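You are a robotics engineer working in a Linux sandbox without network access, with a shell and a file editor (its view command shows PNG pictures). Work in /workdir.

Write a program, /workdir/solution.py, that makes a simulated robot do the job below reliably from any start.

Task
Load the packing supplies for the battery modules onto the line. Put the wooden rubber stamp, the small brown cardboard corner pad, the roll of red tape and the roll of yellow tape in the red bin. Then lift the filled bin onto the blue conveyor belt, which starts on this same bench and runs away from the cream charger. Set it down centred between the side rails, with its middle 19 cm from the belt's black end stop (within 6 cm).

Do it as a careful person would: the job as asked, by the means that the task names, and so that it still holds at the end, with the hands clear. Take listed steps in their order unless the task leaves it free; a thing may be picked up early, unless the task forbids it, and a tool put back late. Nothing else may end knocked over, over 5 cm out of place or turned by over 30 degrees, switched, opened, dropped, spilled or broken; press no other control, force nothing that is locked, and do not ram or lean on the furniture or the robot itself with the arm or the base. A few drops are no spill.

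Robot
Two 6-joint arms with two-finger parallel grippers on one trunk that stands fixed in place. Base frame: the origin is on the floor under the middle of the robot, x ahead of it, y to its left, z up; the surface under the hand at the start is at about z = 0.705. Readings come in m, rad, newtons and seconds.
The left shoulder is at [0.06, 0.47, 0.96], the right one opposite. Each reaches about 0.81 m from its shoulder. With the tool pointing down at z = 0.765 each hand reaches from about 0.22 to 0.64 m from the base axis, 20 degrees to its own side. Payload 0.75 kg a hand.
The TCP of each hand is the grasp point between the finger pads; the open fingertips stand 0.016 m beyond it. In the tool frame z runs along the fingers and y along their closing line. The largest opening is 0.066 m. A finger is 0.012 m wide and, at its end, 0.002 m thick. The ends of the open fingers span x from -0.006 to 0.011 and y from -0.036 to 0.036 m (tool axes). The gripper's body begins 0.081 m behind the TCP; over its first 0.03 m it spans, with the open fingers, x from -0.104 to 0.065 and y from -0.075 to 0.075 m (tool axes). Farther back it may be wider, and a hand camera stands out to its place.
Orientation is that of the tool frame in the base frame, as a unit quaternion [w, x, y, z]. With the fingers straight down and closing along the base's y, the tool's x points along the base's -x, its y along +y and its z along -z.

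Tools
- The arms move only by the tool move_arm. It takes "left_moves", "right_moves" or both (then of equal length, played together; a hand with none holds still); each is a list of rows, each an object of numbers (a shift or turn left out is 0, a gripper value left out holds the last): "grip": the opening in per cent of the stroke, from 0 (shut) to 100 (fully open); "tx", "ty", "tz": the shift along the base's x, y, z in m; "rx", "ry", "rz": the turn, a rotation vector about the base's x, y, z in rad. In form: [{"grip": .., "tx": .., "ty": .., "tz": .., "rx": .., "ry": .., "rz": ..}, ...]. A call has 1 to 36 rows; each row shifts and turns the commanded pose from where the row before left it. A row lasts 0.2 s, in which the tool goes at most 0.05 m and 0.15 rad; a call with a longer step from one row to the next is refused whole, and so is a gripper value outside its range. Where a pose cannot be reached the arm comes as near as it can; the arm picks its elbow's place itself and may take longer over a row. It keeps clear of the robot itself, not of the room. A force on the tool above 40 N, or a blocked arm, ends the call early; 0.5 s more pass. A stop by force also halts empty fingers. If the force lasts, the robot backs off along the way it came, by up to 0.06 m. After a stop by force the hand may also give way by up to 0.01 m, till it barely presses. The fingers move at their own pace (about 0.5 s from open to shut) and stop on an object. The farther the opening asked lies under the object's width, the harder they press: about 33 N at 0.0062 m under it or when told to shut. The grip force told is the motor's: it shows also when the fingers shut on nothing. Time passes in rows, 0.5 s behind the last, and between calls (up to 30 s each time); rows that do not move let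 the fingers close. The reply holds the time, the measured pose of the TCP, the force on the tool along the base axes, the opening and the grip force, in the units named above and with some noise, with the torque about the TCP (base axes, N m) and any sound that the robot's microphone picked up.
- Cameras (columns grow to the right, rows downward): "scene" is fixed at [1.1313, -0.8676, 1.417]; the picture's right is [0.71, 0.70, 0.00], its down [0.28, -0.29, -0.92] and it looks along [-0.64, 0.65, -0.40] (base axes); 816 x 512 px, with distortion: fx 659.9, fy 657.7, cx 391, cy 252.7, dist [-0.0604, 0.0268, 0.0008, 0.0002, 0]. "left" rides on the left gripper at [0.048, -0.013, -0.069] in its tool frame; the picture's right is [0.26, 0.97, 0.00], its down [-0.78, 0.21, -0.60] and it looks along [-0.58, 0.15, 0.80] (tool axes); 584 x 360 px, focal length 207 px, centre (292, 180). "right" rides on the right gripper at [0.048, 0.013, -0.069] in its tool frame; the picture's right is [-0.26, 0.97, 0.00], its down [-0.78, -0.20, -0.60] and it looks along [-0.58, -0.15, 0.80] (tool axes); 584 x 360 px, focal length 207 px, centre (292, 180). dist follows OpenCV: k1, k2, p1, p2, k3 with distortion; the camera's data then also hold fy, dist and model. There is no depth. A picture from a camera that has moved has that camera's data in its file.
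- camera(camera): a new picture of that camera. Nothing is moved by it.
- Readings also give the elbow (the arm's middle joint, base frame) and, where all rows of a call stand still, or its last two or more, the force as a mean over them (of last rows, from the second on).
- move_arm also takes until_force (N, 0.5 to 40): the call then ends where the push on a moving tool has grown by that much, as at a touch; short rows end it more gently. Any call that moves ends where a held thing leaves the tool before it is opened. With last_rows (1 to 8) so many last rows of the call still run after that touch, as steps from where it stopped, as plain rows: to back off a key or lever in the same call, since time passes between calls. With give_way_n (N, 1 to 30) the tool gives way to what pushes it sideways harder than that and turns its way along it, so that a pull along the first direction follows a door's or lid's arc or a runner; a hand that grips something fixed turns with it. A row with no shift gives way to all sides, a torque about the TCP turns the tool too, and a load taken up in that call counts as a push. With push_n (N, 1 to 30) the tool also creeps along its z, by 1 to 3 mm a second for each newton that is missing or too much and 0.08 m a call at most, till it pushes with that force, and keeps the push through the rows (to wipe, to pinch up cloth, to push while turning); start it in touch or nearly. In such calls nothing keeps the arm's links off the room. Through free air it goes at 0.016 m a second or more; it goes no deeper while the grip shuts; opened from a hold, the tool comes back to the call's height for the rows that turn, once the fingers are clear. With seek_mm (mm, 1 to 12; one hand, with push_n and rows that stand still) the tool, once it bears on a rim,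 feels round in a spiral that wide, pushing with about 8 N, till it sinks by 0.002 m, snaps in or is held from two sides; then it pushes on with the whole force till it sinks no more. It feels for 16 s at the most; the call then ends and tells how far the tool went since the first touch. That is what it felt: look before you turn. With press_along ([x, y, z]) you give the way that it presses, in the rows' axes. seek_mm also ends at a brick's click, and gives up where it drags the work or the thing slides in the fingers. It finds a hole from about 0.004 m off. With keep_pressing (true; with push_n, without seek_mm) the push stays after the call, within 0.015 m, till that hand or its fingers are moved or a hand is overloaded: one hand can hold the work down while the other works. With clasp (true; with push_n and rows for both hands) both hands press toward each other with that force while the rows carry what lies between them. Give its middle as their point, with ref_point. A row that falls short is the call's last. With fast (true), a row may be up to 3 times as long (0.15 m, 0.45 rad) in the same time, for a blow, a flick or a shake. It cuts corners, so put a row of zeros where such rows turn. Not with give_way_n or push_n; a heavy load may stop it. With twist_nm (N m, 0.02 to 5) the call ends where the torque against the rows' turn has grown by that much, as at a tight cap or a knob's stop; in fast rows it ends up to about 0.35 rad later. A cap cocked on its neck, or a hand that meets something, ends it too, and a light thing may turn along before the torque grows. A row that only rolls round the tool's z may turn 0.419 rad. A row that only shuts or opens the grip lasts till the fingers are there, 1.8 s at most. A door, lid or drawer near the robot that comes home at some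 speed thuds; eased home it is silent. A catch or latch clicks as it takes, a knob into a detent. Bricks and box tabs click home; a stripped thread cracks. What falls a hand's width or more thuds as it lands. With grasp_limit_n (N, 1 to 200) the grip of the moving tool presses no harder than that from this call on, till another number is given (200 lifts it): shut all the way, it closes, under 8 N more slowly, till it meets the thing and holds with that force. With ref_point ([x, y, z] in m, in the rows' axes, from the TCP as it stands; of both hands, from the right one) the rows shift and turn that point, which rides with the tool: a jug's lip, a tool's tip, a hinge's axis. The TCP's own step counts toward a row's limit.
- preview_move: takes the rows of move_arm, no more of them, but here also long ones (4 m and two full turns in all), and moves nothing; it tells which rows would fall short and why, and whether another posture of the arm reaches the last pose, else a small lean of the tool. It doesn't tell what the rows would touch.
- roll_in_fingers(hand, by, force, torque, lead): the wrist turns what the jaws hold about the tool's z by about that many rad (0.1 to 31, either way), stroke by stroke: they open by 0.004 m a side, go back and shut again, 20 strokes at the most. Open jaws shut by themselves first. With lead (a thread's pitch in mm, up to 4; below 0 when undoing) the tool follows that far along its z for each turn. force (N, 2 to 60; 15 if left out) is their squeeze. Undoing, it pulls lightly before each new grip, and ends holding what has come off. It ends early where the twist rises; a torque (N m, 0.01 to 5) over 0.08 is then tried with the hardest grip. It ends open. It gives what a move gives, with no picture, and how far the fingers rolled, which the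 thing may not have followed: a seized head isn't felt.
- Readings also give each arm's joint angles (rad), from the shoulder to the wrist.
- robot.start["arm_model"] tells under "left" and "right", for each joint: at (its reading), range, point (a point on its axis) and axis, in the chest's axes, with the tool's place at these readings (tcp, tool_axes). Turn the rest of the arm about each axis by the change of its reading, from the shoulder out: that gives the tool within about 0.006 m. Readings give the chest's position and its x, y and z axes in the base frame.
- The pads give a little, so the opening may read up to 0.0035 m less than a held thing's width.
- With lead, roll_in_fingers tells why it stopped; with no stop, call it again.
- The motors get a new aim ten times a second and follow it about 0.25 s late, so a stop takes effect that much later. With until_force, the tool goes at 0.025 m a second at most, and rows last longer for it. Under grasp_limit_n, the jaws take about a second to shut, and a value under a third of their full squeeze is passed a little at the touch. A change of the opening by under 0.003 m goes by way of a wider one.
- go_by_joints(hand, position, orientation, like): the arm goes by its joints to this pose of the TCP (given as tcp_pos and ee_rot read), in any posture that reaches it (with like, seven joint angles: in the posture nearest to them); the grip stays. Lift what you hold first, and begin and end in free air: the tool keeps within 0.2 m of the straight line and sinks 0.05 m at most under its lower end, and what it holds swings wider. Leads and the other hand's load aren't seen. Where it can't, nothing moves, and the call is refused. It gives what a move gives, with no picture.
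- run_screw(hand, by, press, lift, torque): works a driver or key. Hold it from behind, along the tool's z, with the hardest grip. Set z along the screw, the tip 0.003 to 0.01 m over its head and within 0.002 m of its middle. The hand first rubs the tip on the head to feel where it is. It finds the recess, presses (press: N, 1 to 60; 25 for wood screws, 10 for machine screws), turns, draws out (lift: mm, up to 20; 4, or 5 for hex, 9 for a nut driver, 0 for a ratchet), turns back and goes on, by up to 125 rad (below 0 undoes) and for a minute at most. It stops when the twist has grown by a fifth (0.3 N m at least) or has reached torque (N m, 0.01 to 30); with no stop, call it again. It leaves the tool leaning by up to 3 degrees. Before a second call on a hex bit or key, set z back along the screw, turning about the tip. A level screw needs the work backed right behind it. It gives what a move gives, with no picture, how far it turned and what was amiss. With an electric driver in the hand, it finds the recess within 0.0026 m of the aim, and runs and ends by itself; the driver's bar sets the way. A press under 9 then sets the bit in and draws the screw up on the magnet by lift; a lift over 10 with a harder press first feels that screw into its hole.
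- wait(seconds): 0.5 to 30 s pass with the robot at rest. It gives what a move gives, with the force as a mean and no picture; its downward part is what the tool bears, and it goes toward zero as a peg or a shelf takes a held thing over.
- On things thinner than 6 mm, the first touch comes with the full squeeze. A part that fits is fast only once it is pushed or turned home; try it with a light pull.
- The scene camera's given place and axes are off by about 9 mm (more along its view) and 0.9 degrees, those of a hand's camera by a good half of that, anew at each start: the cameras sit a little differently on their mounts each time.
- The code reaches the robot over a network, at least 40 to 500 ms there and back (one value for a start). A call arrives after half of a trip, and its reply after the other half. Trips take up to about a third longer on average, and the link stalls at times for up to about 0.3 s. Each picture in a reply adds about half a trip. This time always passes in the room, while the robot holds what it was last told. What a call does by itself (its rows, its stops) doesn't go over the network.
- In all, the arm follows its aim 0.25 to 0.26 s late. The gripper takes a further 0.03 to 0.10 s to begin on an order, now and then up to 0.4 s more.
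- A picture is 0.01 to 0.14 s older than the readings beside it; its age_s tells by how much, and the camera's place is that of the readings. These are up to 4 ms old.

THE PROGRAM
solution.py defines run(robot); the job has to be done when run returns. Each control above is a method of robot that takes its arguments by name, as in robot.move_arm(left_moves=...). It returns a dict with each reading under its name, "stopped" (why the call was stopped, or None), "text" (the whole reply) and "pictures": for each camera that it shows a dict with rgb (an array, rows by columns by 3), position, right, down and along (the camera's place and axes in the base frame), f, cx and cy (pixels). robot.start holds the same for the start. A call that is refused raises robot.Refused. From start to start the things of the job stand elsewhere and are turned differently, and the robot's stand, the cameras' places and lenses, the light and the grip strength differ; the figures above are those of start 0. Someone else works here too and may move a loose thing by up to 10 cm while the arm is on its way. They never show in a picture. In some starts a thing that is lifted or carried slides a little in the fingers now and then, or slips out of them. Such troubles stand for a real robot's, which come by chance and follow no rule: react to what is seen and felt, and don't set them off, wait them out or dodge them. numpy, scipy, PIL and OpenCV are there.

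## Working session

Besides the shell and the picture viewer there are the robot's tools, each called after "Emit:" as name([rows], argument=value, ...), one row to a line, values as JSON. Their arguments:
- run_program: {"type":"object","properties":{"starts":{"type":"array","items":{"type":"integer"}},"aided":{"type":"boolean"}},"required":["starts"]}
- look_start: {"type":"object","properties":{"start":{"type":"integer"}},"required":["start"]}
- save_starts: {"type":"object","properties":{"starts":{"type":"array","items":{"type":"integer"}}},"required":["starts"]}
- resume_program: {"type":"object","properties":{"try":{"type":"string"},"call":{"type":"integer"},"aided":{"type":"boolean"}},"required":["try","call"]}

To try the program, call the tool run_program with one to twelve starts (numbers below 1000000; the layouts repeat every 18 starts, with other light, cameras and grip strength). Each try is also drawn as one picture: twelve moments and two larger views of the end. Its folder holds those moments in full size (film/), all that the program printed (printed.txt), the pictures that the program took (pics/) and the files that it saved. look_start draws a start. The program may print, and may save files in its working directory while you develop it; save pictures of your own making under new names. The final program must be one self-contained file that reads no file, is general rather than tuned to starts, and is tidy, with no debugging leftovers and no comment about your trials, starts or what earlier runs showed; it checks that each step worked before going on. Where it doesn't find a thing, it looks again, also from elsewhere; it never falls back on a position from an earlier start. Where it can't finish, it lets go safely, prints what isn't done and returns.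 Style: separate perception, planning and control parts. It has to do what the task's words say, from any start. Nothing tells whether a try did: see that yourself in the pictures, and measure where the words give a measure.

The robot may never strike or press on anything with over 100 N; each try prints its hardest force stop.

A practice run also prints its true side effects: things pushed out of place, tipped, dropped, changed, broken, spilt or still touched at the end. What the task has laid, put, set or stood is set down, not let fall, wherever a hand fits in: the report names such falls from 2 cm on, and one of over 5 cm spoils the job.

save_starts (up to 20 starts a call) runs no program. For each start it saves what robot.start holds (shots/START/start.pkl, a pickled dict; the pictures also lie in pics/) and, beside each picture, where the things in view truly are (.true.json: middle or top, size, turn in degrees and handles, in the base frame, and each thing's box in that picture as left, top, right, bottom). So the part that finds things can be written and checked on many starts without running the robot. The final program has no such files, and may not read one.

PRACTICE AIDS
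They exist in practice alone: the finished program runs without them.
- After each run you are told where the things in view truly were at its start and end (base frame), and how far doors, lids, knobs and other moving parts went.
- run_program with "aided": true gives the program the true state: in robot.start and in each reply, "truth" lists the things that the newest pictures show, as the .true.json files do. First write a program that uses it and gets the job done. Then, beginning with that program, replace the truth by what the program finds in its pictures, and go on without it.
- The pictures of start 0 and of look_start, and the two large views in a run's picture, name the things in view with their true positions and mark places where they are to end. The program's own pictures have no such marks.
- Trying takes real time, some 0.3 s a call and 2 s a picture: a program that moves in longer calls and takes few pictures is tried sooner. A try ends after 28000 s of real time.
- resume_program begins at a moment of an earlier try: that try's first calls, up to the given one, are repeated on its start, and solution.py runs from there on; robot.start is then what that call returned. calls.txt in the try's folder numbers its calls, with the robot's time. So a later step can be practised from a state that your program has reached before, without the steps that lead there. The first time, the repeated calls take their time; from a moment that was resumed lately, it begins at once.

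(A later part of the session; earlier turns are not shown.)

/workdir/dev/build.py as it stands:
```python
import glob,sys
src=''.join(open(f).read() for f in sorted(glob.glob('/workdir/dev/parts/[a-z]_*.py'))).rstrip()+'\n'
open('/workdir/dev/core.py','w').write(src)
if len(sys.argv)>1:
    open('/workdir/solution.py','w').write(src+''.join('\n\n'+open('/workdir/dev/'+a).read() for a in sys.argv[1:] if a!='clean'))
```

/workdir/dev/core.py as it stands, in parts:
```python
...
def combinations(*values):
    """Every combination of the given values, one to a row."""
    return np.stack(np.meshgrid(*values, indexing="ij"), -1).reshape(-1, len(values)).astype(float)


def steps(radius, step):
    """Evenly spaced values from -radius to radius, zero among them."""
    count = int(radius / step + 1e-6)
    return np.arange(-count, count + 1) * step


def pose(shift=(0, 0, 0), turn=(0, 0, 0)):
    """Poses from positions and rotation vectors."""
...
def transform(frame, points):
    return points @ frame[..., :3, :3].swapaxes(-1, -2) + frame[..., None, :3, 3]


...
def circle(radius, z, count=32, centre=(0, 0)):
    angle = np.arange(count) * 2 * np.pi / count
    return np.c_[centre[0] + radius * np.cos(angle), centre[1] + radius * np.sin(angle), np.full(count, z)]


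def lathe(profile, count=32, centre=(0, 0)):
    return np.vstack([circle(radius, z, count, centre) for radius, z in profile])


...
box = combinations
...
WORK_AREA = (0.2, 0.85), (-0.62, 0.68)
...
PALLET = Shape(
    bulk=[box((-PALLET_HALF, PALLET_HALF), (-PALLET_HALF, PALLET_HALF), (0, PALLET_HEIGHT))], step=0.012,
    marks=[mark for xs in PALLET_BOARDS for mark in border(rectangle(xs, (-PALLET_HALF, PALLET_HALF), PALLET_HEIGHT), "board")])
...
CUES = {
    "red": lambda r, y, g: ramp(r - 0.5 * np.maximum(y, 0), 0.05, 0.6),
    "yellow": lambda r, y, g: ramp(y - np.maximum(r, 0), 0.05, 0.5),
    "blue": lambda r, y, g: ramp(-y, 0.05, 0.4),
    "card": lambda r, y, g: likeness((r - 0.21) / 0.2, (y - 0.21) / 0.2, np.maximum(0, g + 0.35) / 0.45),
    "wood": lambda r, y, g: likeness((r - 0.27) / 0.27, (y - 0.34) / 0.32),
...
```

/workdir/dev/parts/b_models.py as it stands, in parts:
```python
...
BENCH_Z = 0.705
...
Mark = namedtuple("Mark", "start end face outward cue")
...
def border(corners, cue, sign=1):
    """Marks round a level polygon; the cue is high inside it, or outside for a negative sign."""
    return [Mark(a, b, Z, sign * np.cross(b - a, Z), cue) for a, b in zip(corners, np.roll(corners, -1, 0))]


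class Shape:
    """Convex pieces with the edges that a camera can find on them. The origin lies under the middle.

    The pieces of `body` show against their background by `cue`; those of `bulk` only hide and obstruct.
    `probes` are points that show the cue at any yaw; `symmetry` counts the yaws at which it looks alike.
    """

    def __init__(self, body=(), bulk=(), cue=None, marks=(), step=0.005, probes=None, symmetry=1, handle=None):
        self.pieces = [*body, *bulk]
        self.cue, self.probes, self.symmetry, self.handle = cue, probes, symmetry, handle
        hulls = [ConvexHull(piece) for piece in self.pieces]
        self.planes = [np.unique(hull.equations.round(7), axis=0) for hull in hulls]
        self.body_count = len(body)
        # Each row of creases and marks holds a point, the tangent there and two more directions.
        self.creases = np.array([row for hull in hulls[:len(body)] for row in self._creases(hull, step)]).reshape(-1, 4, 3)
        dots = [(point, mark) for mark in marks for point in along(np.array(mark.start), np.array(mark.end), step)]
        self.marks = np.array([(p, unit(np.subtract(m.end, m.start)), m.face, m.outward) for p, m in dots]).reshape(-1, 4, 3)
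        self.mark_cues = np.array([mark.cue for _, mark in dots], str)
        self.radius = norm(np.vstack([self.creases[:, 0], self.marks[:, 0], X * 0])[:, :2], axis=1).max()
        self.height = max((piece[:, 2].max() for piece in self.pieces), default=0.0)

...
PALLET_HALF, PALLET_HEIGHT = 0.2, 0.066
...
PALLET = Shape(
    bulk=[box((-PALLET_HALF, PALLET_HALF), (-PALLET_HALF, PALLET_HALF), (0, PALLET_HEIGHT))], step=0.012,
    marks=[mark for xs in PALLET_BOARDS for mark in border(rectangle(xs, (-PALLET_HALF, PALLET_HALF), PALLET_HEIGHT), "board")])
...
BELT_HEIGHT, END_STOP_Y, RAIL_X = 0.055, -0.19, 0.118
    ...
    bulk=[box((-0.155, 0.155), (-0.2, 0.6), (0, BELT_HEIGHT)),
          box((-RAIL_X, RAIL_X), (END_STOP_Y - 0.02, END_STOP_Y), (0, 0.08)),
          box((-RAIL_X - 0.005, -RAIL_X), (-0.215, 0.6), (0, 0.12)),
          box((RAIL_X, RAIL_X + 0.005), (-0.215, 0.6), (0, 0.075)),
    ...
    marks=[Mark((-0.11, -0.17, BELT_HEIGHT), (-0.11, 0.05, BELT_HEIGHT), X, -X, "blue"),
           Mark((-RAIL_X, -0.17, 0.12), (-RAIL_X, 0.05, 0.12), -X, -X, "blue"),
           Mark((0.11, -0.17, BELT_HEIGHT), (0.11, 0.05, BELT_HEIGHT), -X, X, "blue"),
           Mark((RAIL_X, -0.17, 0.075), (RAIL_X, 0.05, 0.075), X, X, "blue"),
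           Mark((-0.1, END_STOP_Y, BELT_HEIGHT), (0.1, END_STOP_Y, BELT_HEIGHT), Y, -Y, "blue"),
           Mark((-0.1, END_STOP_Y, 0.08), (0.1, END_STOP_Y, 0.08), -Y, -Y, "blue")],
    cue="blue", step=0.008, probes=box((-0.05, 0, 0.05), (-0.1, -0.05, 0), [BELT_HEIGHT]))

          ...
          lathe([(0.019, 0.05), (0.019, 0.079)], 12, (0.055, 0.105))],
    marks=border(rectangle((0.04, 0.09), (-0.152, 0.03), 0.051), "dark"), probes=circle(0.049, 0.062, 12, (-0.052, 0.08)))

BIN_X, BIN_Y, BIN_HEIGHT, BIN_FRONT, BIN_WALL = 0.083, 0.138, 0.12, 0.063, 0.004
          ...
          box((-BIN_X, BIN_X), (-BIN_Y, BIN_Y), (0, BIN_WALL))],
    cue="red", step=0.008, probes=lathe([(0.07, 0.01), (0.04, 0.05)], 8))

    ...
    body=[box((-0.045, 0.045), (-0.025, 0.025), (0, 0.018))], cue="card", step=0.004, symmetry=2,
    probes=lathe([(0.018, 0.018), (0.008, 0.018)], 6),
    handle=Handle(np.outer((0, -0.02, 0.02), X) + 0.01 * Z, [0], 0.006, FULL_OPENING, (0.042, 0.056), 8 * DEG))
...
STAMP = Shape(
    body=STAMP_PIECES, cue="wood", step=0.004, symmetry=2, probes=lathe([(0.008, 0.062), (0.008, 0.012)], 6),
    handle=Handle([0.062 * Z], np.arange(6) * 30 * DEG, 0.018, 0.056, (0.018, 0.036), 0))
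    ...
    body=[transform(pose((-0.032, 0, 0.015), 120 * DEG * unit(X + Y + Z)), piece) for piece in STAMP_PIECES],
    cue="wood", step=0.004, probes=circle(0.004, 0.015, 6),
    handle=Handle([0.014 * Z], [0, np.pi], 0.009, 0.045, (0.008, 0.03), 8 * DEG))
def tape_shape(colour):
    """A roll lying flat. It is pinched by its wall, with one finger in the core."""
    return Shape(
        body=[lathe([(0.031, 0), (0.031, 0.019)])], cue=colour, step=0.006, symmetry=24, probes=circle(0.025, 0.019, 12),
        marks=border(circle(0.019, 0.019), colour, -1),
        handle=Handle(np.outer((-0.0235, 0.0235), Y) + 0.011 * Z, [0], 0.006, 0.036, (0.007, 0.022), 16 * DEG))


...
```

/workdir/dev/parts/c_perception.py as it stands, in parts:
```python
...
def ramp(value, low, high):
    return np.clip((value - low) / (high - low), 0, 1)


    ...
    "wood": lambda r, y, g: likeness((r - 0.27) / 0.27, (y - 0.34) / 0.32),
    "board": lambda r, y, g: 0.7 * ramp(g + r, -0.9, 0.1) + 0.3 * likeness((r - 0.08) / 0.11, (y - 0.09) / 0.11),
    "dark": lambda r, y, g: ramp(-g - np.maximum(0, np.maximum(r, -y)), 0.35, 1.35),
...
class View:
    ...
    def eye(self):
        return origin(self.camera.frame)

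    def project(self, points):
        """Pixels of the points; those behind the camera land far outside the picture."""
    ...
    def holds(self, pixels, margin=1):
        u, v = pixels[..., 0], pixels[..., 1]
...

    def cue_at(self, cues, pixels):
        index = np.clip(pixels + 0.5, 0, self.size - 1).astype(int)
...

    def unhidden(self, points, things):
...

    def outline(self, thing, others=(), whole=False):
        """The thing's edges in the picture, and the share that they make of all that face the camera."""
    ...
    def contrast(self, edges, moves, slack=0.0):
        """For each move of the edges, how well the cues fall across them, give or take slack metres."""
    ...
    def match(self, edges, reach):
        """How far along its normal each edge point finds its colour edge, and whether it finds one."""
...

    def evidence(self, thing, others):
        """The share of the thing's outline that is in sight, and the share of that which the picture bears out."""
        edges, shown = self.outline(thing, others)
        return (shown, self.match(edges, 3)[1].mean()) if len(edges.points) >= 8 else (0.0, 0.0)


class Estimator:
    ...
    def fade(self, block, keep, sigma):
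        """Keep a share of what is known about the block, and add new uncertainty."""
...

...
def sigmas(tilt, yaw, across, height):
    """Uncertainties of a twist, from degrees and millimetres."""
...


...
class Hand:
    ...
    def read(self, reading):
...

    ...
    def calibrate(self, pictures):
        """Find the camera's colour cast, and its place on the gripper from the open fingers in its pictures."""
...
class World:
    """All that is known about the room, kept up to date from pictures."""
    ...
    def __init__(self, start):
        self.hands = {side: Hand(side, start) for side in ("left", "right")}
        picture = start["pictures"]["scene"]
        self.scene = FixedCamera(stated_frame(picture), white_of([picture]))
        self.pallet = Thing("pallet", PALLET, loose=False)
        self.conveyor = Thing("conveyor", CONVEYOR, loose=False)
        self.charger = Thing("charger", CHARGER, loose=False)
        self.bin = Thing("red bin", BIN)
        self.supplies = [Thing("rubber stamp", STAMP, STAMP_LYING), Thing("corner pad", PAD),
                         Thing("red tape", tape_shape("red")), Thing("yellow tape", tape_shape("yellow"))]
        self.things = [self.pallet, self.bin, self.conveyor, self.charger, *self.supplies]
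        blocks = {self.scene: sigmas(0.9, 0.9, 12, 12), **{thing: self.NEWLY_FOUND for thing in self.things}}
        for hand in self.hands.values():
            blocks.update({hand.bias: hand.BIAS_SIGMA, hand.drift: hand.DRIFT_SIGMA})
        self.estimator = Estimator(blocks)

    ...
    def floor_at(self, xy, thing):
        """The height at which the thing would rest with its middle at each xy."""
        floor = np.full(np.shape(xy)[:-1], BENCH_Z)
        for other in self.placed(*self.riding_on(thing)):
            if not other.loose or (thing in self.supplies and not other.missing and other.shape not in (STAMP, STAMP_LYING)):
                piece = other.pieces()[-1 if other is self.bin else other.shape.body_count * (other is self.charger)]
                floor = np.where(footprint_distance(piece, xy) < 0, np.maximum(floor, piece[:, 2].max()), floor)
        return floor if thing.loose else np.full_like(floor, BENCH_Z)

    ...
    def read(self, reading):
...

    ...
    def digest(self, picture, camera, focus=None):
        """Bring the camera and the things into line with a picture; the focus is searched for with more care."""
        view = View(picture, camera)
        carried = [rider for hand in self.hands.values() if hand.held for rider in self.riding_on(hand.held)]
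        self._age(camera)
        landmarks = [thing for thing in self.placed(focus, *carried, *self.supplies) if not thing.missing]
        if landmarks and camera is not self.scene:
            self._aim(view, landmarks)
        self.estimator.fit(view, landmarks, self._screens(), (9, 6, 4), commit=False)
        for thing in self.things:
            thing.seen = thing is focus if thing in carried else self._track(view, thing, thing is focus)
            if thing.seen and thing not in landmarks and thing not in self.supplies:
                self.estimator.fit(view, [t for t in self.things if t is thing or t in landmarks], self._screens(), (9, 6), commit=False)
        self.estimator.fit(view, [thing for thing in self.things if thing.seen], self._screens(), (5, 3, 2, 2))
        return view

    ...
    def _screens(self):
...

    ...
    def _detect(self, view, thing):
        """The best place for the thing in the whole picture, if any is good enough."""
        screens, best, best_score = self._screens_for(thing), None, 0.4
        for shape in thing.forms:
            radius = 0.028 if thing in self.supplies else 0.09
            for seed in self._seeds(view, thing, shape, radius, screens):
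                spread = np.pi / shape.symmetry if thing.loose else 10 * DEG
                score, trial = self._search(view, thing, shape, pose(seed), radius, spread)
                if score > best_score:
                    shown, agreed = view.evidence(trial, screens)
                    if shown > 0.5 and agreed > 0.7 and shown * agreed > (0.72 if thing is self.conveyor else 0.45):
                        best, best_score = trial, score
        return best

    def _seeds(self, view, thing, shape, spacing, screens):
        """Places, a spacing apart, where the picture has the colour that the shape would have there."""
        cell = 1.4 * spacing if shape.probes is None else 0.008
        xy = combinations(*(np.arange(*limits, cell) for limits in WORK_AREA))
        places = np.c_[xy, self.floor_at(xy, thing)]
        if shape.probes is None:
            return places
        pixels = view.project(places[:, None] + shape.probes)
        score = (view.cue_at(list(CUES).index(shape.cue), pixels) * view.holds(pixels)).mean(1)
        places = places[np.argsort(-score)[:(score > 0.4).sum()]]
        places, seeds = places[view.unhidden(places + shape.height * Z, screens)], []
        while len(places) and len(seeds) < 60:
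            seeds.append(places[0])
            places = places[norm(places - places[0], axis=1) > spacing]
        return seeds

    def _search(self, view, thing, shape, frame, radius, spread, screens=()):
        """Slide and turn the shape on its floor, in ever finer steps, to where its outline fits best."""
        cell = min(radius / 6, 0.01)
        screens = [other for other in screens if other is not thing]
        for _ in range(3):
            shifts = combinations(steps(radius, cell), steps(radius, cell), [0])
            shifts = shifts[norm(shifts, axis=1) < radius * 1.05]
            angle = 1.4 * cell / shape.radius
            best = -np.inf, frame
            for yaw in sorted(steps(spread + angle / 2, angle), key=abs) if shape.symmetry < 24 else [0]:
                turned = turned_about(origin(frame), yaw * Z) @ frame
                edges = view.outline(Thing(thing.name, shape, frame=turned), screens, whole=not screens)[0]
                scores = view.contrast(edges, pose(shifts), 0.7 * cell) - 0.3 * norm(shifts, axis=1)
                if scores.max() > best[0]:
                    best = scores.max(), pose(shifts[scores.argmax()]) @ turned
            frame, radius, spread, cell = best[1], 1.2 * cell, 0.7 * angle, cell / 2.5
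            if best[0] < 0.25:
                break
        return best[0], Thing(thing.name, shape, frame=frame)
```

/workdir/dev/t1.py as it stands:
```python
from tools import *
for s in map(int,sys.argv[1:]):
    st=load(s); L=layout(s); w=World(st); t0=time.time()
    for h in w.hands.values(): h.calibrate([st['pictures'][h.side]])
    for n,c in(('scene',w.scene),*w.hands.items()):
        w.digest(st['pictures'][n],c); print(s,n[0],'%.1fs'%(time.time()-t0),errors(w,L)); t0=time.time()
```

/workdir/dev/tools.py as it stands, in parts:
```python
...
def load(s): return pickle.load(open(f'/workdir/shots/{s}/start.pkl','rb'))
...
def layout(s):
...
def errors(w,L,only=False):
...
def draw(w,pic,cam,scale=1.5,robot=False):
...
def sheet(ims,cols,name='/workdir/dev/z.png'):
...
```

```bash
cd /workdir/dev; cat > t2.py <<'E'
from tools import *
def true_world(s,st=None):
    st=st or load(s); L=layout(s); w=World(st)
    for h in w.hands.values(): h.calibrate([st['pictures'][h.side]])
    for t in w.things:
        t.frame=L[t.name]; t.missing=False; w.estimator.fade(t,0,sigmas(.01,.01,.2,.2))
    return w,st,L
if __name__=='__main__':
  ims=[]
  for s in map(int,sys.argv[1:]):
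    w,st,L=true_world(s)
    for n,c in(('scene',w.scene),('right',w.hands['right'])):
        v=w.digest(st['pictures'][n],c); print(s,n,errors(w,L),[np.array(v.evidence(t,w._screens()))*100 for t in w.things])
        if n=='scene':
            print(w._search(v,w.pallet,PALLET,pose((.03,.04,0))@L['pallet'],.09,.17)[0])
            ims.append(draw(w,st['pictures'][n],c,1.2,True)[150:]); ims.append(cv2.resize(np.dstack([v.cues[5]*255]*3).astype(np.uint8),None,fx=1.2,fy=1.2)[150:])
  sheet(ims,2)
E
export OMP_NUM_THREADS=1; python t2.py 0 2 7
```

```text
0 scene pal*(0,-0,-0;-0) bin*(-0,1,0;-0) con*(-0,0,0;0) cha*(0,0,0;-0) sta*(0,-0,-0;-0) pad*(-0,-1,-0;0) red*(-1,-0,0;0) yel*(0,0,-0;0) [array([62.4, 95.7]), array([100. ,  99.6]), array([ 73.5, 100. ]), array([ 83.1, 100. ]), array([100. ,  84.3]), array([ 64.5, 100. ]), array([ 38.6, 100. ]), array([100., 100.])]
0.5635567865562439
0 right pal*(0,-0,-0;-0) bin*(-0,2,0;0) con(-0,0,0;0) cha*(0,0,0;-0) sta*(0,-0,-0;-0) pad*(-0,-1,-0;0) red*(-1,-1,0;0) yel*(-0,-0,0;-0) [array([41.5, 82.2]), array([71.3, 92.6]), array([14.9, 10. ]), array([48.3, 98.2]), array([100., 100.]), array([100. ,  98.7]), array([100., 100.]), array([100., 100.])]
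2 scene pal*(0,0,-0;0) bin*(-0,1,0;-0) con*(-0,-0,0;-0) cha*(-0,0,0;-0) sta*(0,0,-0;0) pad*(0,-1,0;0) red*(-0,0,0;0) yel*(-0,0,0;-0) [array([70.2, 80.1]), array([100., 100.]), array([100. ,  69.6]), array([92. , 93.3]), array([98.9, 82. ]), array([35.5, 96.3]), array([ 48.6, 100. ]), array([ 90., 100.])]
0.33479913689613344
2 right pal*(0,0,-0;-0) bin*(0,2,0;-0) con(-0,-0,0;-0) cha*(0,-0,0;-0) sta*(-0,-0,-0;0) pad*(1,-1,0;0) red*(-1,-0,-0;0) yel*(-0,-0,-0;-0) [array([38.8, 90. ]), array([25.4, 98.4]), array([0., 0.]), array([39.8, 97.9]), array([100. ,  98.4]), array([ 96.1, 100. ]), array([100., 100.]), array([100., 100.])]
7 scene pal*(-0,-0,-0;-0) bin*(0,1,0;0) con*(0,0,0;0) cha*(0,0,0;-0) sta*(-0,-0,-0;0) pad*(-0,-1,-0;0) red*(-1,-0,0;-0) yel*(0,-0,-0;0) [array([52.3, 93.3]), array([100. ,  99.6]), array([ 29.4, 100. ]), array([ 72., 100.]), array([100. ,  96.7]), array([ 48.7, 100. ]), array([100., 100.]), array([100., 100.])]
0.4302192510476342
7 right pal*(-0,0,-0;-0) bin*(0,1,0;-0) con(0,0,0;0) cha*(0,-0,0;-0) sta*(-0,-0,-0;0) pad*(-0,-1,-0;0) red*(-1,-0,0;-0) yel*(0,-0,-0;0) [array([32.2, 90.4]), array([ 29.5, 100. ]), array([0., 0.]), array([53.4, 95.2]), array([100., 100.]), array([100., 100.]), array([100., 100.]), array([100., 100.])]
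```

View /workdir/dev/z.png

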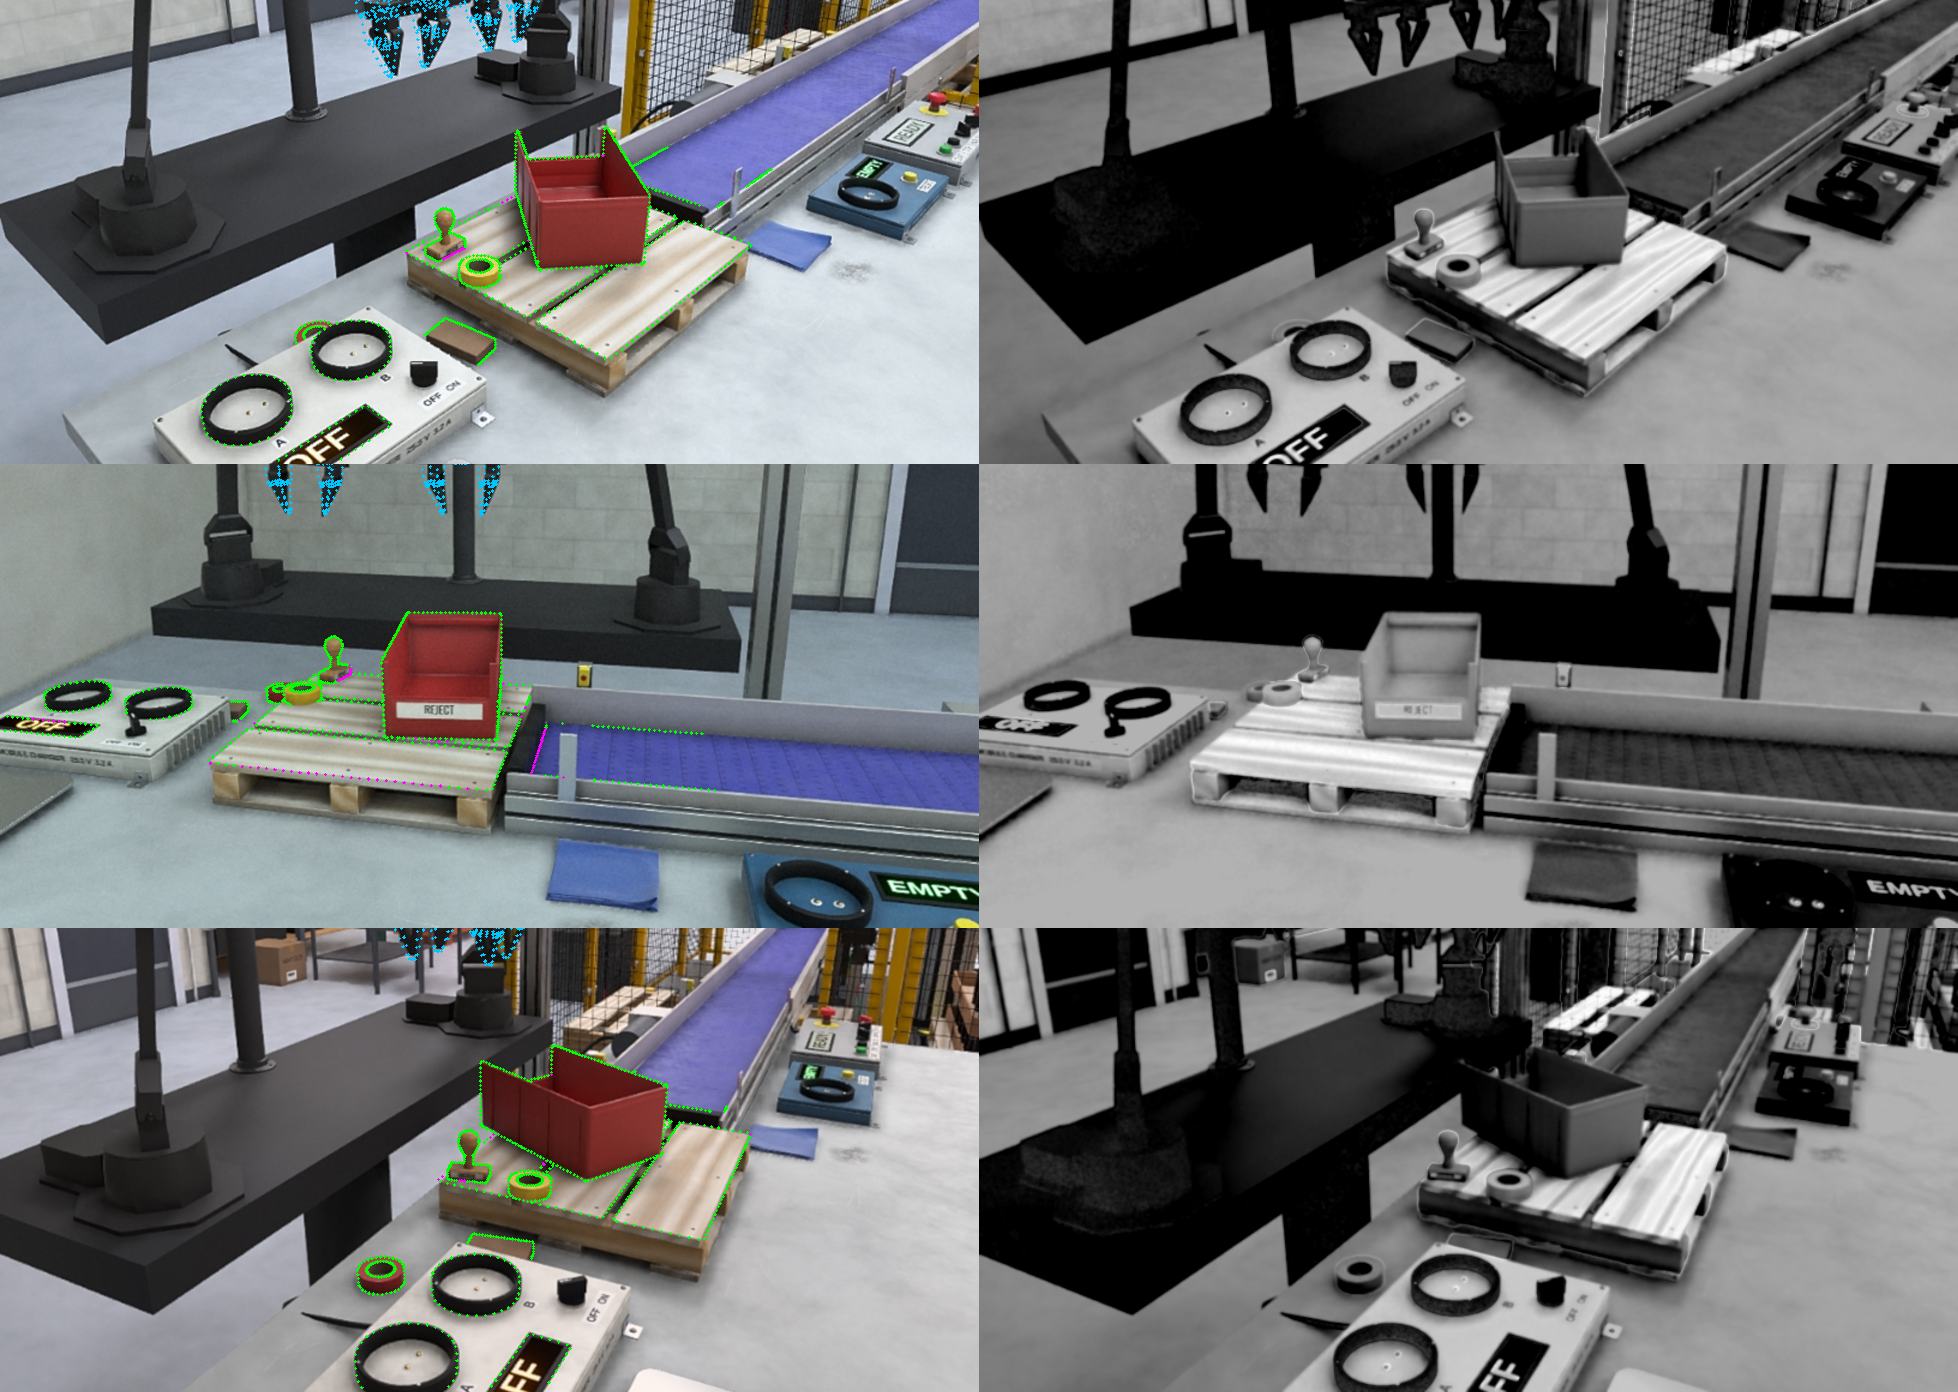

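```bash
cd /workdir/dev; cat > t3.py <<'E'
from t2 import *
import collections
acc=collections.defaultdict(list)
def use(w,v):
    t=w.conveyor; e=v.outline(t,w._screens())[0]
    if len(e.points)<8: return
    off,ok=v.match(e,6); P=transform(inv(t.frame),e.points)
    for p,g,o in zip(P[ok],e.gains[ok],off[ok]):
        k=('end',round(p[2],3)) if p[1]<-0.18 else (round(p[0],3),round(p[2],3)); acc[k].append(np.r_[g,o])
for s in range(18):
    if s==4: continue
    w,st,L=true_world(s)
    for n,c in(('scene',w.scene),('left',w.hands['left'])):
        v=w.digest(st['pictures'][n],c); use(w,v)
for run in (3,9,14,20):
    st,LL=pickle.load(open(f'../runs/003_start{run}/log.pkl','rb')); w,st,L=true_world(run,st)
    for h,cmd,r,c,sc in LL:
        w.read(r)
        if h=='left': v=w.digest(c['pictures'][h],w.hands[h]); use(w,v)
for k,A in acc.items():
    A=np.array(A); wt=1/norm(A[:,:3],axis=1); wt/=wt.mean(); x=np.zeros(3)
    for _ in range(10):
        W=1/(1+(A[:,3]-A[:,:3]@x)**2); x=np.linalg.solve(A[:,:3].T@(A[:,:3]*W[:,None])+1e4*np.eye(3),A[:,:3].T@(W*A[:,3]))
    print(k,len(A),x*1e3,np.median(abs(A[:,3]-A[:,:3]@x)).round(2))
E
export OMP_NUM_THREADS=1; time python t3.py
```

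```text
(np.float64(-0.11), np.float64(0.055)) 516 [-0.1 -0.2  0.5] 0.28
(np.float64(0.118), np.float64(0.075)) 310 [ 0.2 -0.   0. ] 0.12
('end', np.float64(0.08)) 1102 [-0.2 -0.5  0.4] 0.14
(np.float64(-0.118), np.float64(0.12)) 744 [ 0.5  0.7 -2.1] 0.19
(np.float64(0.11), np.float64(0.055)) 1338 [ 0.5 -0.  -0.2] 0.28
('end', np.float64(0.055)) 415 [ 0.5 -6.  -7.9] 0.79
real	0m32.399s
user	0m31.476s
sys	0m0.884s
```

```bash
cd /workdir/dev; python - <<'E'
def sub(f,a,b):
    s=open(f).read(); assert s.count(a)>=1,a; open(f,'w').write(s.replace(a,b))
m='parts/b_models.py'; p='parts/c_perception.py'
sub(m,'(END_STOP_Y - 0.02, END_STOP_Y), (0, 0.08))','(END_STOP_Y - 0.02, END_STOP_Y), (0.07, 0.08))')
sub(m,'(-0.215, 0.6), (0, 0.12))','(-0.215, 0.6), (0, 0.118))')
sub(m,'Mark((-RAIL_X, -0.17, 0.12), (-RAIL_X, 0.05, 0.12)','Mark((-RAIL_X, -0.17, 0.118), (-RAIL_X, 0.05, 0.118)')
sub(m,'Mark((-0.1, END_STOP_Y, BELT_HEIGHT), (0.1, END_STOP_Y, BELT_HEIGHT)','Mark((-0.1, -0.193, BELT_HEIGHT), (0.1, -0.193, BELT_HEIGHT)')
sub(p,'self.things = [self.pallet, self.bin,','self.things = [self.bin, self.pallet,')
sub(p,'''        floor = np.full(np.shape(xy)[:-1], BENCH_Z)
''','''        floor = np.full(np.shape(xy)[:-1], BENCH_Z + PALLET_HEIGHT * (self.pallet.frame is None))
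''')
sub(p,'''        for thing in self.things:
            thing.seen = thing is focus if''','''        for thing in self.things:
            if thing in self.supplies and self.pallet.frame is None:
                break
            thing.seen = thing is focus if''')
sub(p,'''                if score > best_score:
                    shown, agreed = view.evidence(trial, screens)
                    if shown > 0.5 and agreed > 0.7 and shown * agreed > (0.72 if thing is self.conveyor else 0.45):
                        best, best_score = trial, score
''','''                if score > 0.15:
                    shown, agreed = view.evidence(trial, screens)
                    score = view.contrast(view.outline(trial, screens)[0], np.eye(4)[None])[0] * np.sqrt(shown)
                    if score > best_score and agreed > 0.65 and shown * agreed > shape.proof:
                        best, best_score = trial, score
''')
sub(p,'None, 0.4\n','None, 0.3\n')
sub(p,'if best[0] < 0.25:','if best[0] < 0.15:')
sub(m,'symmetry=1, handle=None):','symmetry=1, handle=None, proof=0.55):')
sub(m,'self.cue, self.probes, self.symmetry, self.handle = cue, probes, symmetry, handle','self.cue, self.probes, self.symmetry, self.handle, self.proof = cue, probes, symmetry, handle, proof')
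sub(m,'''yaws at which it looks alike.
''','''yaws at which it looks alike;
    `proof` is the share of the outline that a picture must show for the shape to count as found.
''')
sub(m,'PALLET_HEIGHT))], step=0.012,','PALLET_HEIGHT))], step=0.012, proof=0.35,')
sub(m,'cue="blue", step=0.008,','cue="blue", step=0.008, proof=0.75,')
E
cat > sub.py <<'E'
def sub(f,a,b):
    f={'g':'a_geometry','m':'b_models','p':'c_perception','l':'d_planning','c':'e_control','j':'f_job'}[f]; f=f'/workdir/dev/parts/{f}.py'
    s=open(f).read(); assert s.count(a)==1,(s.count(a),a); open(f,'w').write(s.replace(a,b))
E
python build.py; export OMP_NUM_THREADS=1; (python t1.py 0 1 2 3 4 5 6 7 8 > o1.txt &  python t1.py 9 10 11 12 13 14 15 16 17 > o2.txt; wait); cat o1.txt o2.txt | grep -v '^[0-9]* l'
```

```text
0 s 9.2s bin*(-5,2,-0;0) pal*(-8,4,0;-1) con -- cha*(-8,4,0;-0) sta*(-12,5,-0;-3) pad*(-12,3,-0;1) tap -- yel*(-12,6,-0;0)
0 r 0.6s bin*(-1,-0,0;0) pal*(-1,-1,-1;-0) con -- cha*(1,-3,-0;0) sta*(-2,-3,0;-1) pad*(-1,-2,-0;1) red*(-2,-5,0;0) yel*(-2,-2,0;-0)
1 s 7.9s bin*(9,-11,0;-0) pal*(151,-10,-0;0) con*(7,-12,-0;0) cha -- sta*(-143,-63,-66;7) pad*(16,-9,-0;0) red*(16,-12,-0;0) yel*(13,-12,-0;0)
1 r 0.8s bin*(10,-3,0;-1) pal*(151,-4,-1;-0) con*(13,-5,1;0) cha -- sta*(42,-6,-66;-4) pad*(14,-4,0;-0) red*(11,-6,-0;0) yel*(12,-5,0;0)
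2 s 7.5s bin*(-22,-13,0;-0) pal*(1,-12,-0;0) con*(-24,70,0;0) cha*(-15,-15,-0;0) sta*(-16,-14,0;10) pad -- red*(-17,-15,-0;0) yel*(-19,-15,-0;-0)
2 r 0.5s bin*(-8,-7,1;-0) pal*(-13,-8,-0;0) con(-11,70,0;-0) cha*(-4,-9,0;0) sta*(-7,-9,-0;3) pad*(-5,-11,-0;2) red*(-8,-11,-0;0) yel*(-8,-9,0;-0)
3 s 7.3s bin*(2,14,-0;-1) pal*(5,10,0;-1) con*(9,11,0;-1) cha -- sta*(1,11,-0;-0) pad*(0,8,-0;0) red*(-4,7,0;0) yel*(1,10,0;0)
3 r 0.6s bin*(6,3,0;-1) pal*(10,-0,0;-0) con(9,0,0;-0) cha -- sta*(6,-1,-1;-0) pad*(8,-3,-0;0) red*(5,-3,0;0) yel*(7,-1,0;0)
4 s 11.1s bin*(2,-4,0;-0) pal*(5,24,-0;-1) con*(-6,237,0;0) cha -- sta*(1,-7,-0;0) pad*(1,-9,-0;0) red*(-1,-9,0;-0) yel*(1,-7,0;0)
4 r 0.5s bin*(11,3,-0;-0) pal*(12,24,-0;-1) con(3,243,0;0) cha -- sta*(8,2,-0;0) pad*(10,-3,-0;0) red*(6,-4,0;-0) yel*(10,-1,0;0)
5 s 8.1s bin*(-24,-13,0;1) pal*(-9,-11,0;0) con*(-5,-24,-0;-0) cha*(-19,-15,0;0) sta -- pad*(-19,-13,-0;1) red*(-24,-15,-0;0) yel*(-21,-13,-0;-0)
5 r 0.5s bin*(4,0,0;0) pal*(16,0,-0;-0) con*(3,0,0;-0) cha*(3,-2,0;-0) sta*(3,-1,-1;0) pad*(3,-3,-1;1) red*(1,-1,-0;-0) yel*(3,-1,-0;-0)
6 s 7.4s bin*(5,14,0;-0) pal*(16,14,0;-0) con*(7,13,0;-0) cha*(9,12,0;-0) sta*(8,14,-0;2) pad*(8,12,-0;2) red*(7,13,-0;-0) yel*(7,13,-0;0)
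6 r 0.4s bin*(8,-1,1;-0) pal*(13,-1,-2;1) con(2,-3,0;1) cha*(15,-3,-0;1) sta*(10,-3,-0;1) pad*(13,-1,0;2) red*(11,-4,-0;0) yel*(11,-2,0;0)
7 s 12.5s bin*(2,24,-0;-1) pal*(2,16,-0;-1) con -- cha*(-3,14,0;-1) sta*(-1,18,-0;-0) pad*(-85,65,66;-84) red*(-6,19,-0;0) yel*(-0,18,-0;0)
7 r 1.0s bin*(4,0,1;-1) pal*(2,-0,-1;-0) con -- cha*(1,-4,0;-0) sta*(0,-1,-0;-1) pad*(1,-2,-0;0) red*(-1,-2,0;0) yel*(1,-1,-0;0)
8 s 7.9s bin*(8,-21,0;1) pal*(11,-18,-0;1) con*(-1,-19,0;1) cha -- sta*(14,-23,-0;0) pad -- red*(17,-25,-0;0) yel*(13,-21,-0;0)
8 r 1.2s bin*(4,1,0;1) pal*(7,-0,-0;1) con(3,-1,1;0) cha -- sta*(5,-3,-0;-1) pad*(12,-3,0;1) red*(7,-5,-0;0) yel*(7,-2,0;0)
9 s 9.5s bin*(27,27,0;-2) pal*(24,22,-0;-2) con*(42,21,0;-2) cha -- sta*(21,27,-0;-2) pad*(17,23,-0;-2) red*(18,28,-0;0) yel*(21,25,-0;0)
9 r 0.7s bin*(14,11,0;-1) pal*(13,9,-1;-1) con(28,8,0;-1) cha -- sta*(9,10,0;-1) pad*(8,9,-0;-1) red*(7,11,0;0) yel*(10,9,0;-0)
10 s 7.4s bin*(-5,19,0;-1) pal*(-1,17,-0;-1) con*(6,17,0;-1) cha -- sta*(-5,19,-0;-4) pad*(-8,15,-0;-2) red*(-9,17,-0;-0) yel*(-6,17,0;-0)
10 r 0.7s bin*(4,-2,1;0) pal*(6,-3,-1;-0) con(9,-4,1;-0) cha -- sta*(5,-4,-1;-2) pad*(6,-5,0;-1) red*(3,-6,0;-0) yel*(5,-4,0;0)
11 s 9.8s bin*(1,17,0;-1) pal*(1,12,-0;-1) con -- cha*(-3,12,0;-1) sta*(-2,15,-0;-0) pad*(-2,13,-0;-1) red*(-6,17,-0;-0) yel*(-2,14,-0;0)
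11 r 0.5s bin*(3,1,1;0) pal*(2,-0,-0;-0) con -- cha*(1,-2,-0;-0) sta*(0,-0,-0;-1) pad*(2,-1,-0;-0) red*(-1,0,0;-0) yel*(1,-0,-0;0)
12 s 9.4s bin*(-13,13,0;-1) pal*(-9,10,0;0) con -- cha*(-7,9,0;0) sta*(-12,10,0;-3) pad*(-9,10,-0;1) red*(-14,9,-0;0) yel*(-11,10,-0;-0)
12 r 0.5s bin*(10,8,1;-0) pal*(13,6,-0;0) con -- cha*(14,4,-0;0) sta*(10,5,-0;-1) pad*(14,5,0;1) red*(10,5,0;-0) yel*(12,6,0;-0)
13 s 7.7s bin*(-0,-0,-0;-0) pal*(4,-2,-0;-0) con*(3,-0,0;-0) cha -- sta*(1,-3,0;-3) pad*(2,-3,-0;-2) red*(0,-4,-0;-0) yel*(2,-3,0;0)
13 r 1.0s bin*(5,-1,0;-0) pal*(7,-2,-1;-0) con(11,-3,1;-0) cha -- sta*(3,-2,-0;0) pad*(5,-5,0;-2) red*(2,-4,0;-0) yel*(5,-3,-0;0)
14 s 6.5s bin*(-6,-8,0;0) pal*(8,-10,0;0) con*(-9,-10,-0;0) cha -- sta*(4,-4,0;2) pad*(-4,-2,-0;1) tap -- yel*(-1,-4,-0;-0)
14 r 1.0s bin*(1,-8,2;-0) pal*(8,-10,-1;0) con*(-6,-11,0;0) cha -- sta*(-0,-7,-1;1) pad*(-1,-7,0;1) red*(-3,-8,-0;0) yel*(0,-8,-0;-0)
15 s 9.7s bin*(-4,15,-0;-1) pal*(5,13,0;-0) con*(-1,17,0;-0) cha*(-1,11,0;-0) sta*(-2,13,0;-1) pad*(-1,12,-0;1) red*(-3,12,-0;-0) yel*(-2,13,-0;-0)
15 r 0.5s bin*(0,1,1;-0) pal*(4,1,-2;-0) con(3,-0,1;0) cha*(1,-2,0;-0) sta*(1,-0,-0;-1) pad*(2,-1,0;1) red*(-1,-2,-0;-0) yel*(1,-1,0;-0)
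16 s 10.2s bin*(-16,3,0;1) pal*(-11,2,-0;1) con*(-22,13,-0;1) cha -- sta*(-10,-1,0;0) pad*(-9,-1,-0;1) red*(-7,-3,0;0) yel*(-9,1,0;-0)
16 r 1.1s bin*(-2,2,0;1) pal*(1,2,-1;1) con(-5,3,1;1) cha -- sta*(0,1,-1;-1) pad*(3,-2,0;0) red*(2,-3,0;0) yel*(2,1,-0;-0)
17 s 8.8s bin*(21,-3,0;-2) pal*(23,-4,0;-1) con*(27,-6,0;-1) cha -- sta*(21,-5,-0;1) pad*(19,-7,-0;-2) red*(17,-7,-0;0) yel*(20,-6,0;0)
17 r 0.8s bin*(14,-3,0;-1) pal*(15,-5,-1;-0) con(20,-6,1;-0) cha -- sta*(12,-6,-1;0) pad*(15,-8,0;-2) red*(10,-7,-0;-0) yel*(13,-6,0;0)
```

```bash
cd /workdir/dev; python - <<'E'
from sub import sub
sub('m','`probes` are points that show the cue at any yaw;','`probes` are points that show a cue at any yaw that the thing may have;')
sub('m','''PALLET_HEIGHT))], step=0.012, proof=0.35,
''','''PALLET_HEIGHT))], step=0.012, proof=0.35,
    probes={"pine": box((-0.18, -0.1, 0, 0.1, 0.18), (-0.18, -0.09, 0, 0.09, 0.18), [PALLET_HEIGHT])},
''')
sub('m','''proof=0.75, probes=box((-0.05, 0, 0.05), (-0.1, -0.05, 0), [BELT_HEIGHT]))''','''proof=0.75,
    probes={"blue": box((-0.05, 0, 0.05), (-0.13, -0.08, 0), [BELT_HEIGHT]), "dark": box(steps(0.08, 0.02), [-0.2], [0.08])})''')
sub('m','''"dark"), probes=circle(0.049, 0.062, 12, (-0.052, 0.08)))''','''"dark"),
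    probes={"dark": circle(0.049, 0.062, 12, (-0.052, 0.08))})''')
sub('m','probes=lathe([(0.07, 0.01), (0.04, 0.05)], 8))','probes={"red": lathe([(0.07, 0.01), (0.04, 0.05)], 8)})')
sub('m','probes=lathe([(0.018, 0.018), (0.008, 0.018)], 6),','probes={"card": lathe([(0.018, 0.018), (0.008, 0.018)], 6)},')
sub('m','probes=lathe([(0.008, 0.062), (0.008, 0.012)], 6),','probes={"wood": lathe([(0.008, 0.062), (0.008, 0.016)], 6)},')
sub('m','probes=circle(0.004, 0.015, 6),','probes={"wood": circle(0.004, 0.015, 6)},')
sub('m','''symmetry=24, probes=circle(0.025, 0.019, 12),
        marks=border(circle(0.019, 0.019), colour, -1),''','''symmetry=24,
        marks=border(circle(0.019, 0.019), colour, -1), probes={colour: circle(0.025, 0.019, 12)},''')
sub('p','''    "board": lambda''','''    "pine": lambda r, y, g: ramp(r + y, 0.04, 0.12) * ramp(-abs(r - y), -0.3, -0.15),
    "board": lambda''')
sub('p','''    def evidence(self''','''    def colouring(self, shape, frames, others=None):
        """How well the picture has the shape's colours at each of the poses; hidden probes count as a half."""
        scores = []
        for cue, probes in shape.probes.items():
            points = transform(frames, probes)
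            pixels = self.project(points)
            shown = self.holds(pixels) & self.unhidden(points.reshape(-1, 3), others or []).reshape(points.shape[:-1])
            scores.append(np.where(shown, self.cue_at(list(CUES).index(cue), pixels), 0.3).mean(-1))
        return np.min(scores, axis=0)

    def evidence(self''')
sub('p','''[0] * np.sqrt(shown)
                    if score > best_score and agreed > 0.65''','''[0] * np.sqrt(shown)
                    colouring = view.colouring(shape, trial.frame, screens)
                    score *= np.sqrt(colouring)
                    if score > best_score and colouring > 0.42 and agreed > 0.65''')
sub('p','None, 0.3\n','None, 0.22\n')
sub('p','''        cell = 1.4 * spacing if shape.probes is None else 0.008
        xy = combinations(*(np.arange(*limits, cell) for limits in WORK_AREA))
        places = np.c_[xy, self.floor_at(xy, thing)]
        if shape.probes is None:
            return places
        pixels = view.project(places[:, None] + shape.probes)
        score = (view.cue_at(list(CUES).index(shape.cue), pixels) * view.holds(pixels)).mean(1)
        places = places[np.argsort(-score)[:(score > 0.4).sum()]]
        places, seeds = places[view.unhidden(places + shape.height * Z, screens)], []
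''','''        xy = combinations(*(np.arange(*limits, 0.008) for limits in WORK_AREA))
        places = np.c_[xy, self.floor_at(xy, thing)]
        score = view.colouring(shape, pose(places))
        places, seeds = places[np.argsort(-score)[:(score > 0.4).sum()]], []
        if thing in self.supplies:
            places = places[view.unhidden(places + shape.height * Z, screens)]
''')
sub('p','''frames, others=None):
        """How well the picture has the shape's colours at each of the poses; hidden probes count as a half."""''','''frames, others=()):
        """How well the picture has the shape's colours at each of the poses; hidden probes count a little."""''')
sub('p','others or [])','others)')
E
python build.py; export OMP_NUM_THREADS=1; (python t1.py 0 1 2 3 4 5 6 7 8 > o1.txt &  python t1.py 9 10 11 12 13 14 15 16 17 > o2.txt; wait); cat o1.txt o2.txt | grep '^[0-9]* s' | cut -c1-100
```

```text
0 s 8.3s bin*(32,-30,-0;-0) pal*(-11,6,0;-1) con -- cha*(-10,5,0;0) sta*(-15,7,-0;-3) pad*(-14,5,-0;
1 s 6.5s bin*(8,-11,0;-0) pal*(12,-11,-0;0) con*(6,-12,0;0) cha -- sta*(12,-12,-0;-1) pad -- red*(13
2 s 6.2s bin*(-22,-13,0;-0) pal*(1,-12,-0;0) con*(-24,-20,0;0) cha*(-14,-14,-0;0) sta*(-16,-14,-0;4)
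3 s 6.5s bin*(2,14,-0;-1) pal*(5,10,0;-1) con*(9,11,0;-1) cha -- sta*(1,10,-0;-1) pad*(-0,8,-0;0) re
4 s 8.5s bin*(2,8,0;-0) pal*(-0,4,-0;1) con -- cha -- sta*(0,4,-0;1) pad*(2,1,-0;1) red*(0,0,0;-0) y
5 s 5.6s bin*(-24,-13,0;1) pal*(-9,-11,0;0) con*(-5,-18,0;0) cha*(-19,-15,0;0) sta -- pad*(-19,-13,-
6 s 6.8s bin*(5,14,0;-0) pal*(16,14,0;-0) con*(7,14,0;-0) cha*(8,12,0;-0) sta*(8,14,-0;2) pad*(7,12,
7 s 10.5s bin*(1,24,-0;-1) pal*(1,16,-0;-1) con -- cha*(-4,13,0;-1) sta*(-2,19,-0;-1) pad -- red*(-6
8 s 7.3s bin*(7,-22,0;2) pal*(11,-19,-0;1) con*(-2,-20,0;1) cha -- sta*(14,-24,-0;1) pad -- red*(17,
9 s 9.0s bin*(27,28,0;-2) pal*(24,22,-0;-2) con*(42,22,0;-2) cha -- sta*(21,27,-0;-2) pad*(17,23,-0;
10 s 6.5s bin*(-5,19,0;-1) pal*(-1,17,-0;-1) con*(5,17,0;-1) cha -- sta*(-5,19,-0;-3) pad*(-8,15,-0;
11 s 8.8s bin*(1,17,0;-1) pal*(0,12,-0;-1) con -- cha*(-3,12,0;-1) sta*(-3,15,-0;-0) pad*(-2,13,-0;-
12 s 7.7s bin*(-13,13,0;-1) pal*(-9,10,0;0) con -- cha*(-7,9,0;0) sta*(-12,10,0;-4) pad*(-9,9,-0;1) 
13 s 7.2s bin*(-0,0,-0;-0) pal*(4,-2,-0;-0) con*(3,0,0;-0) cha -- sta*(0,-2,0;-3) pad*(2,-3,-0;-1) r
14 s 4.9s bin*(-6,-8,0;0) pal*(8,-10,0;0) con*(-9,-10,-0;0) cha -- sta*(4,-4,0;2) pad*(-4,-3,-0;1) t
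15 s 8.6s bin*(-4,15,-0;-1) pal*(5,13,0;-0) con*(-1,17,0;-0) cha*(-1,11,0;-0) sta*(-2,13,0;-1) pad*(
16 s 10.0s bin*(-16,3,0;1) pal*(-11,1,-0;1) con*(-22,12,0;1) cha -- sta*(-10,-2,0;-1) pad*(-9,-2,-0;
17 s 7.2s bin*(21,-3,0;-2) pal*(23,-4,0;-1) con*(28,-6,0;-1) cha -- sta*(21,-5,-0;1) pad*(19,-7,-0;-
```

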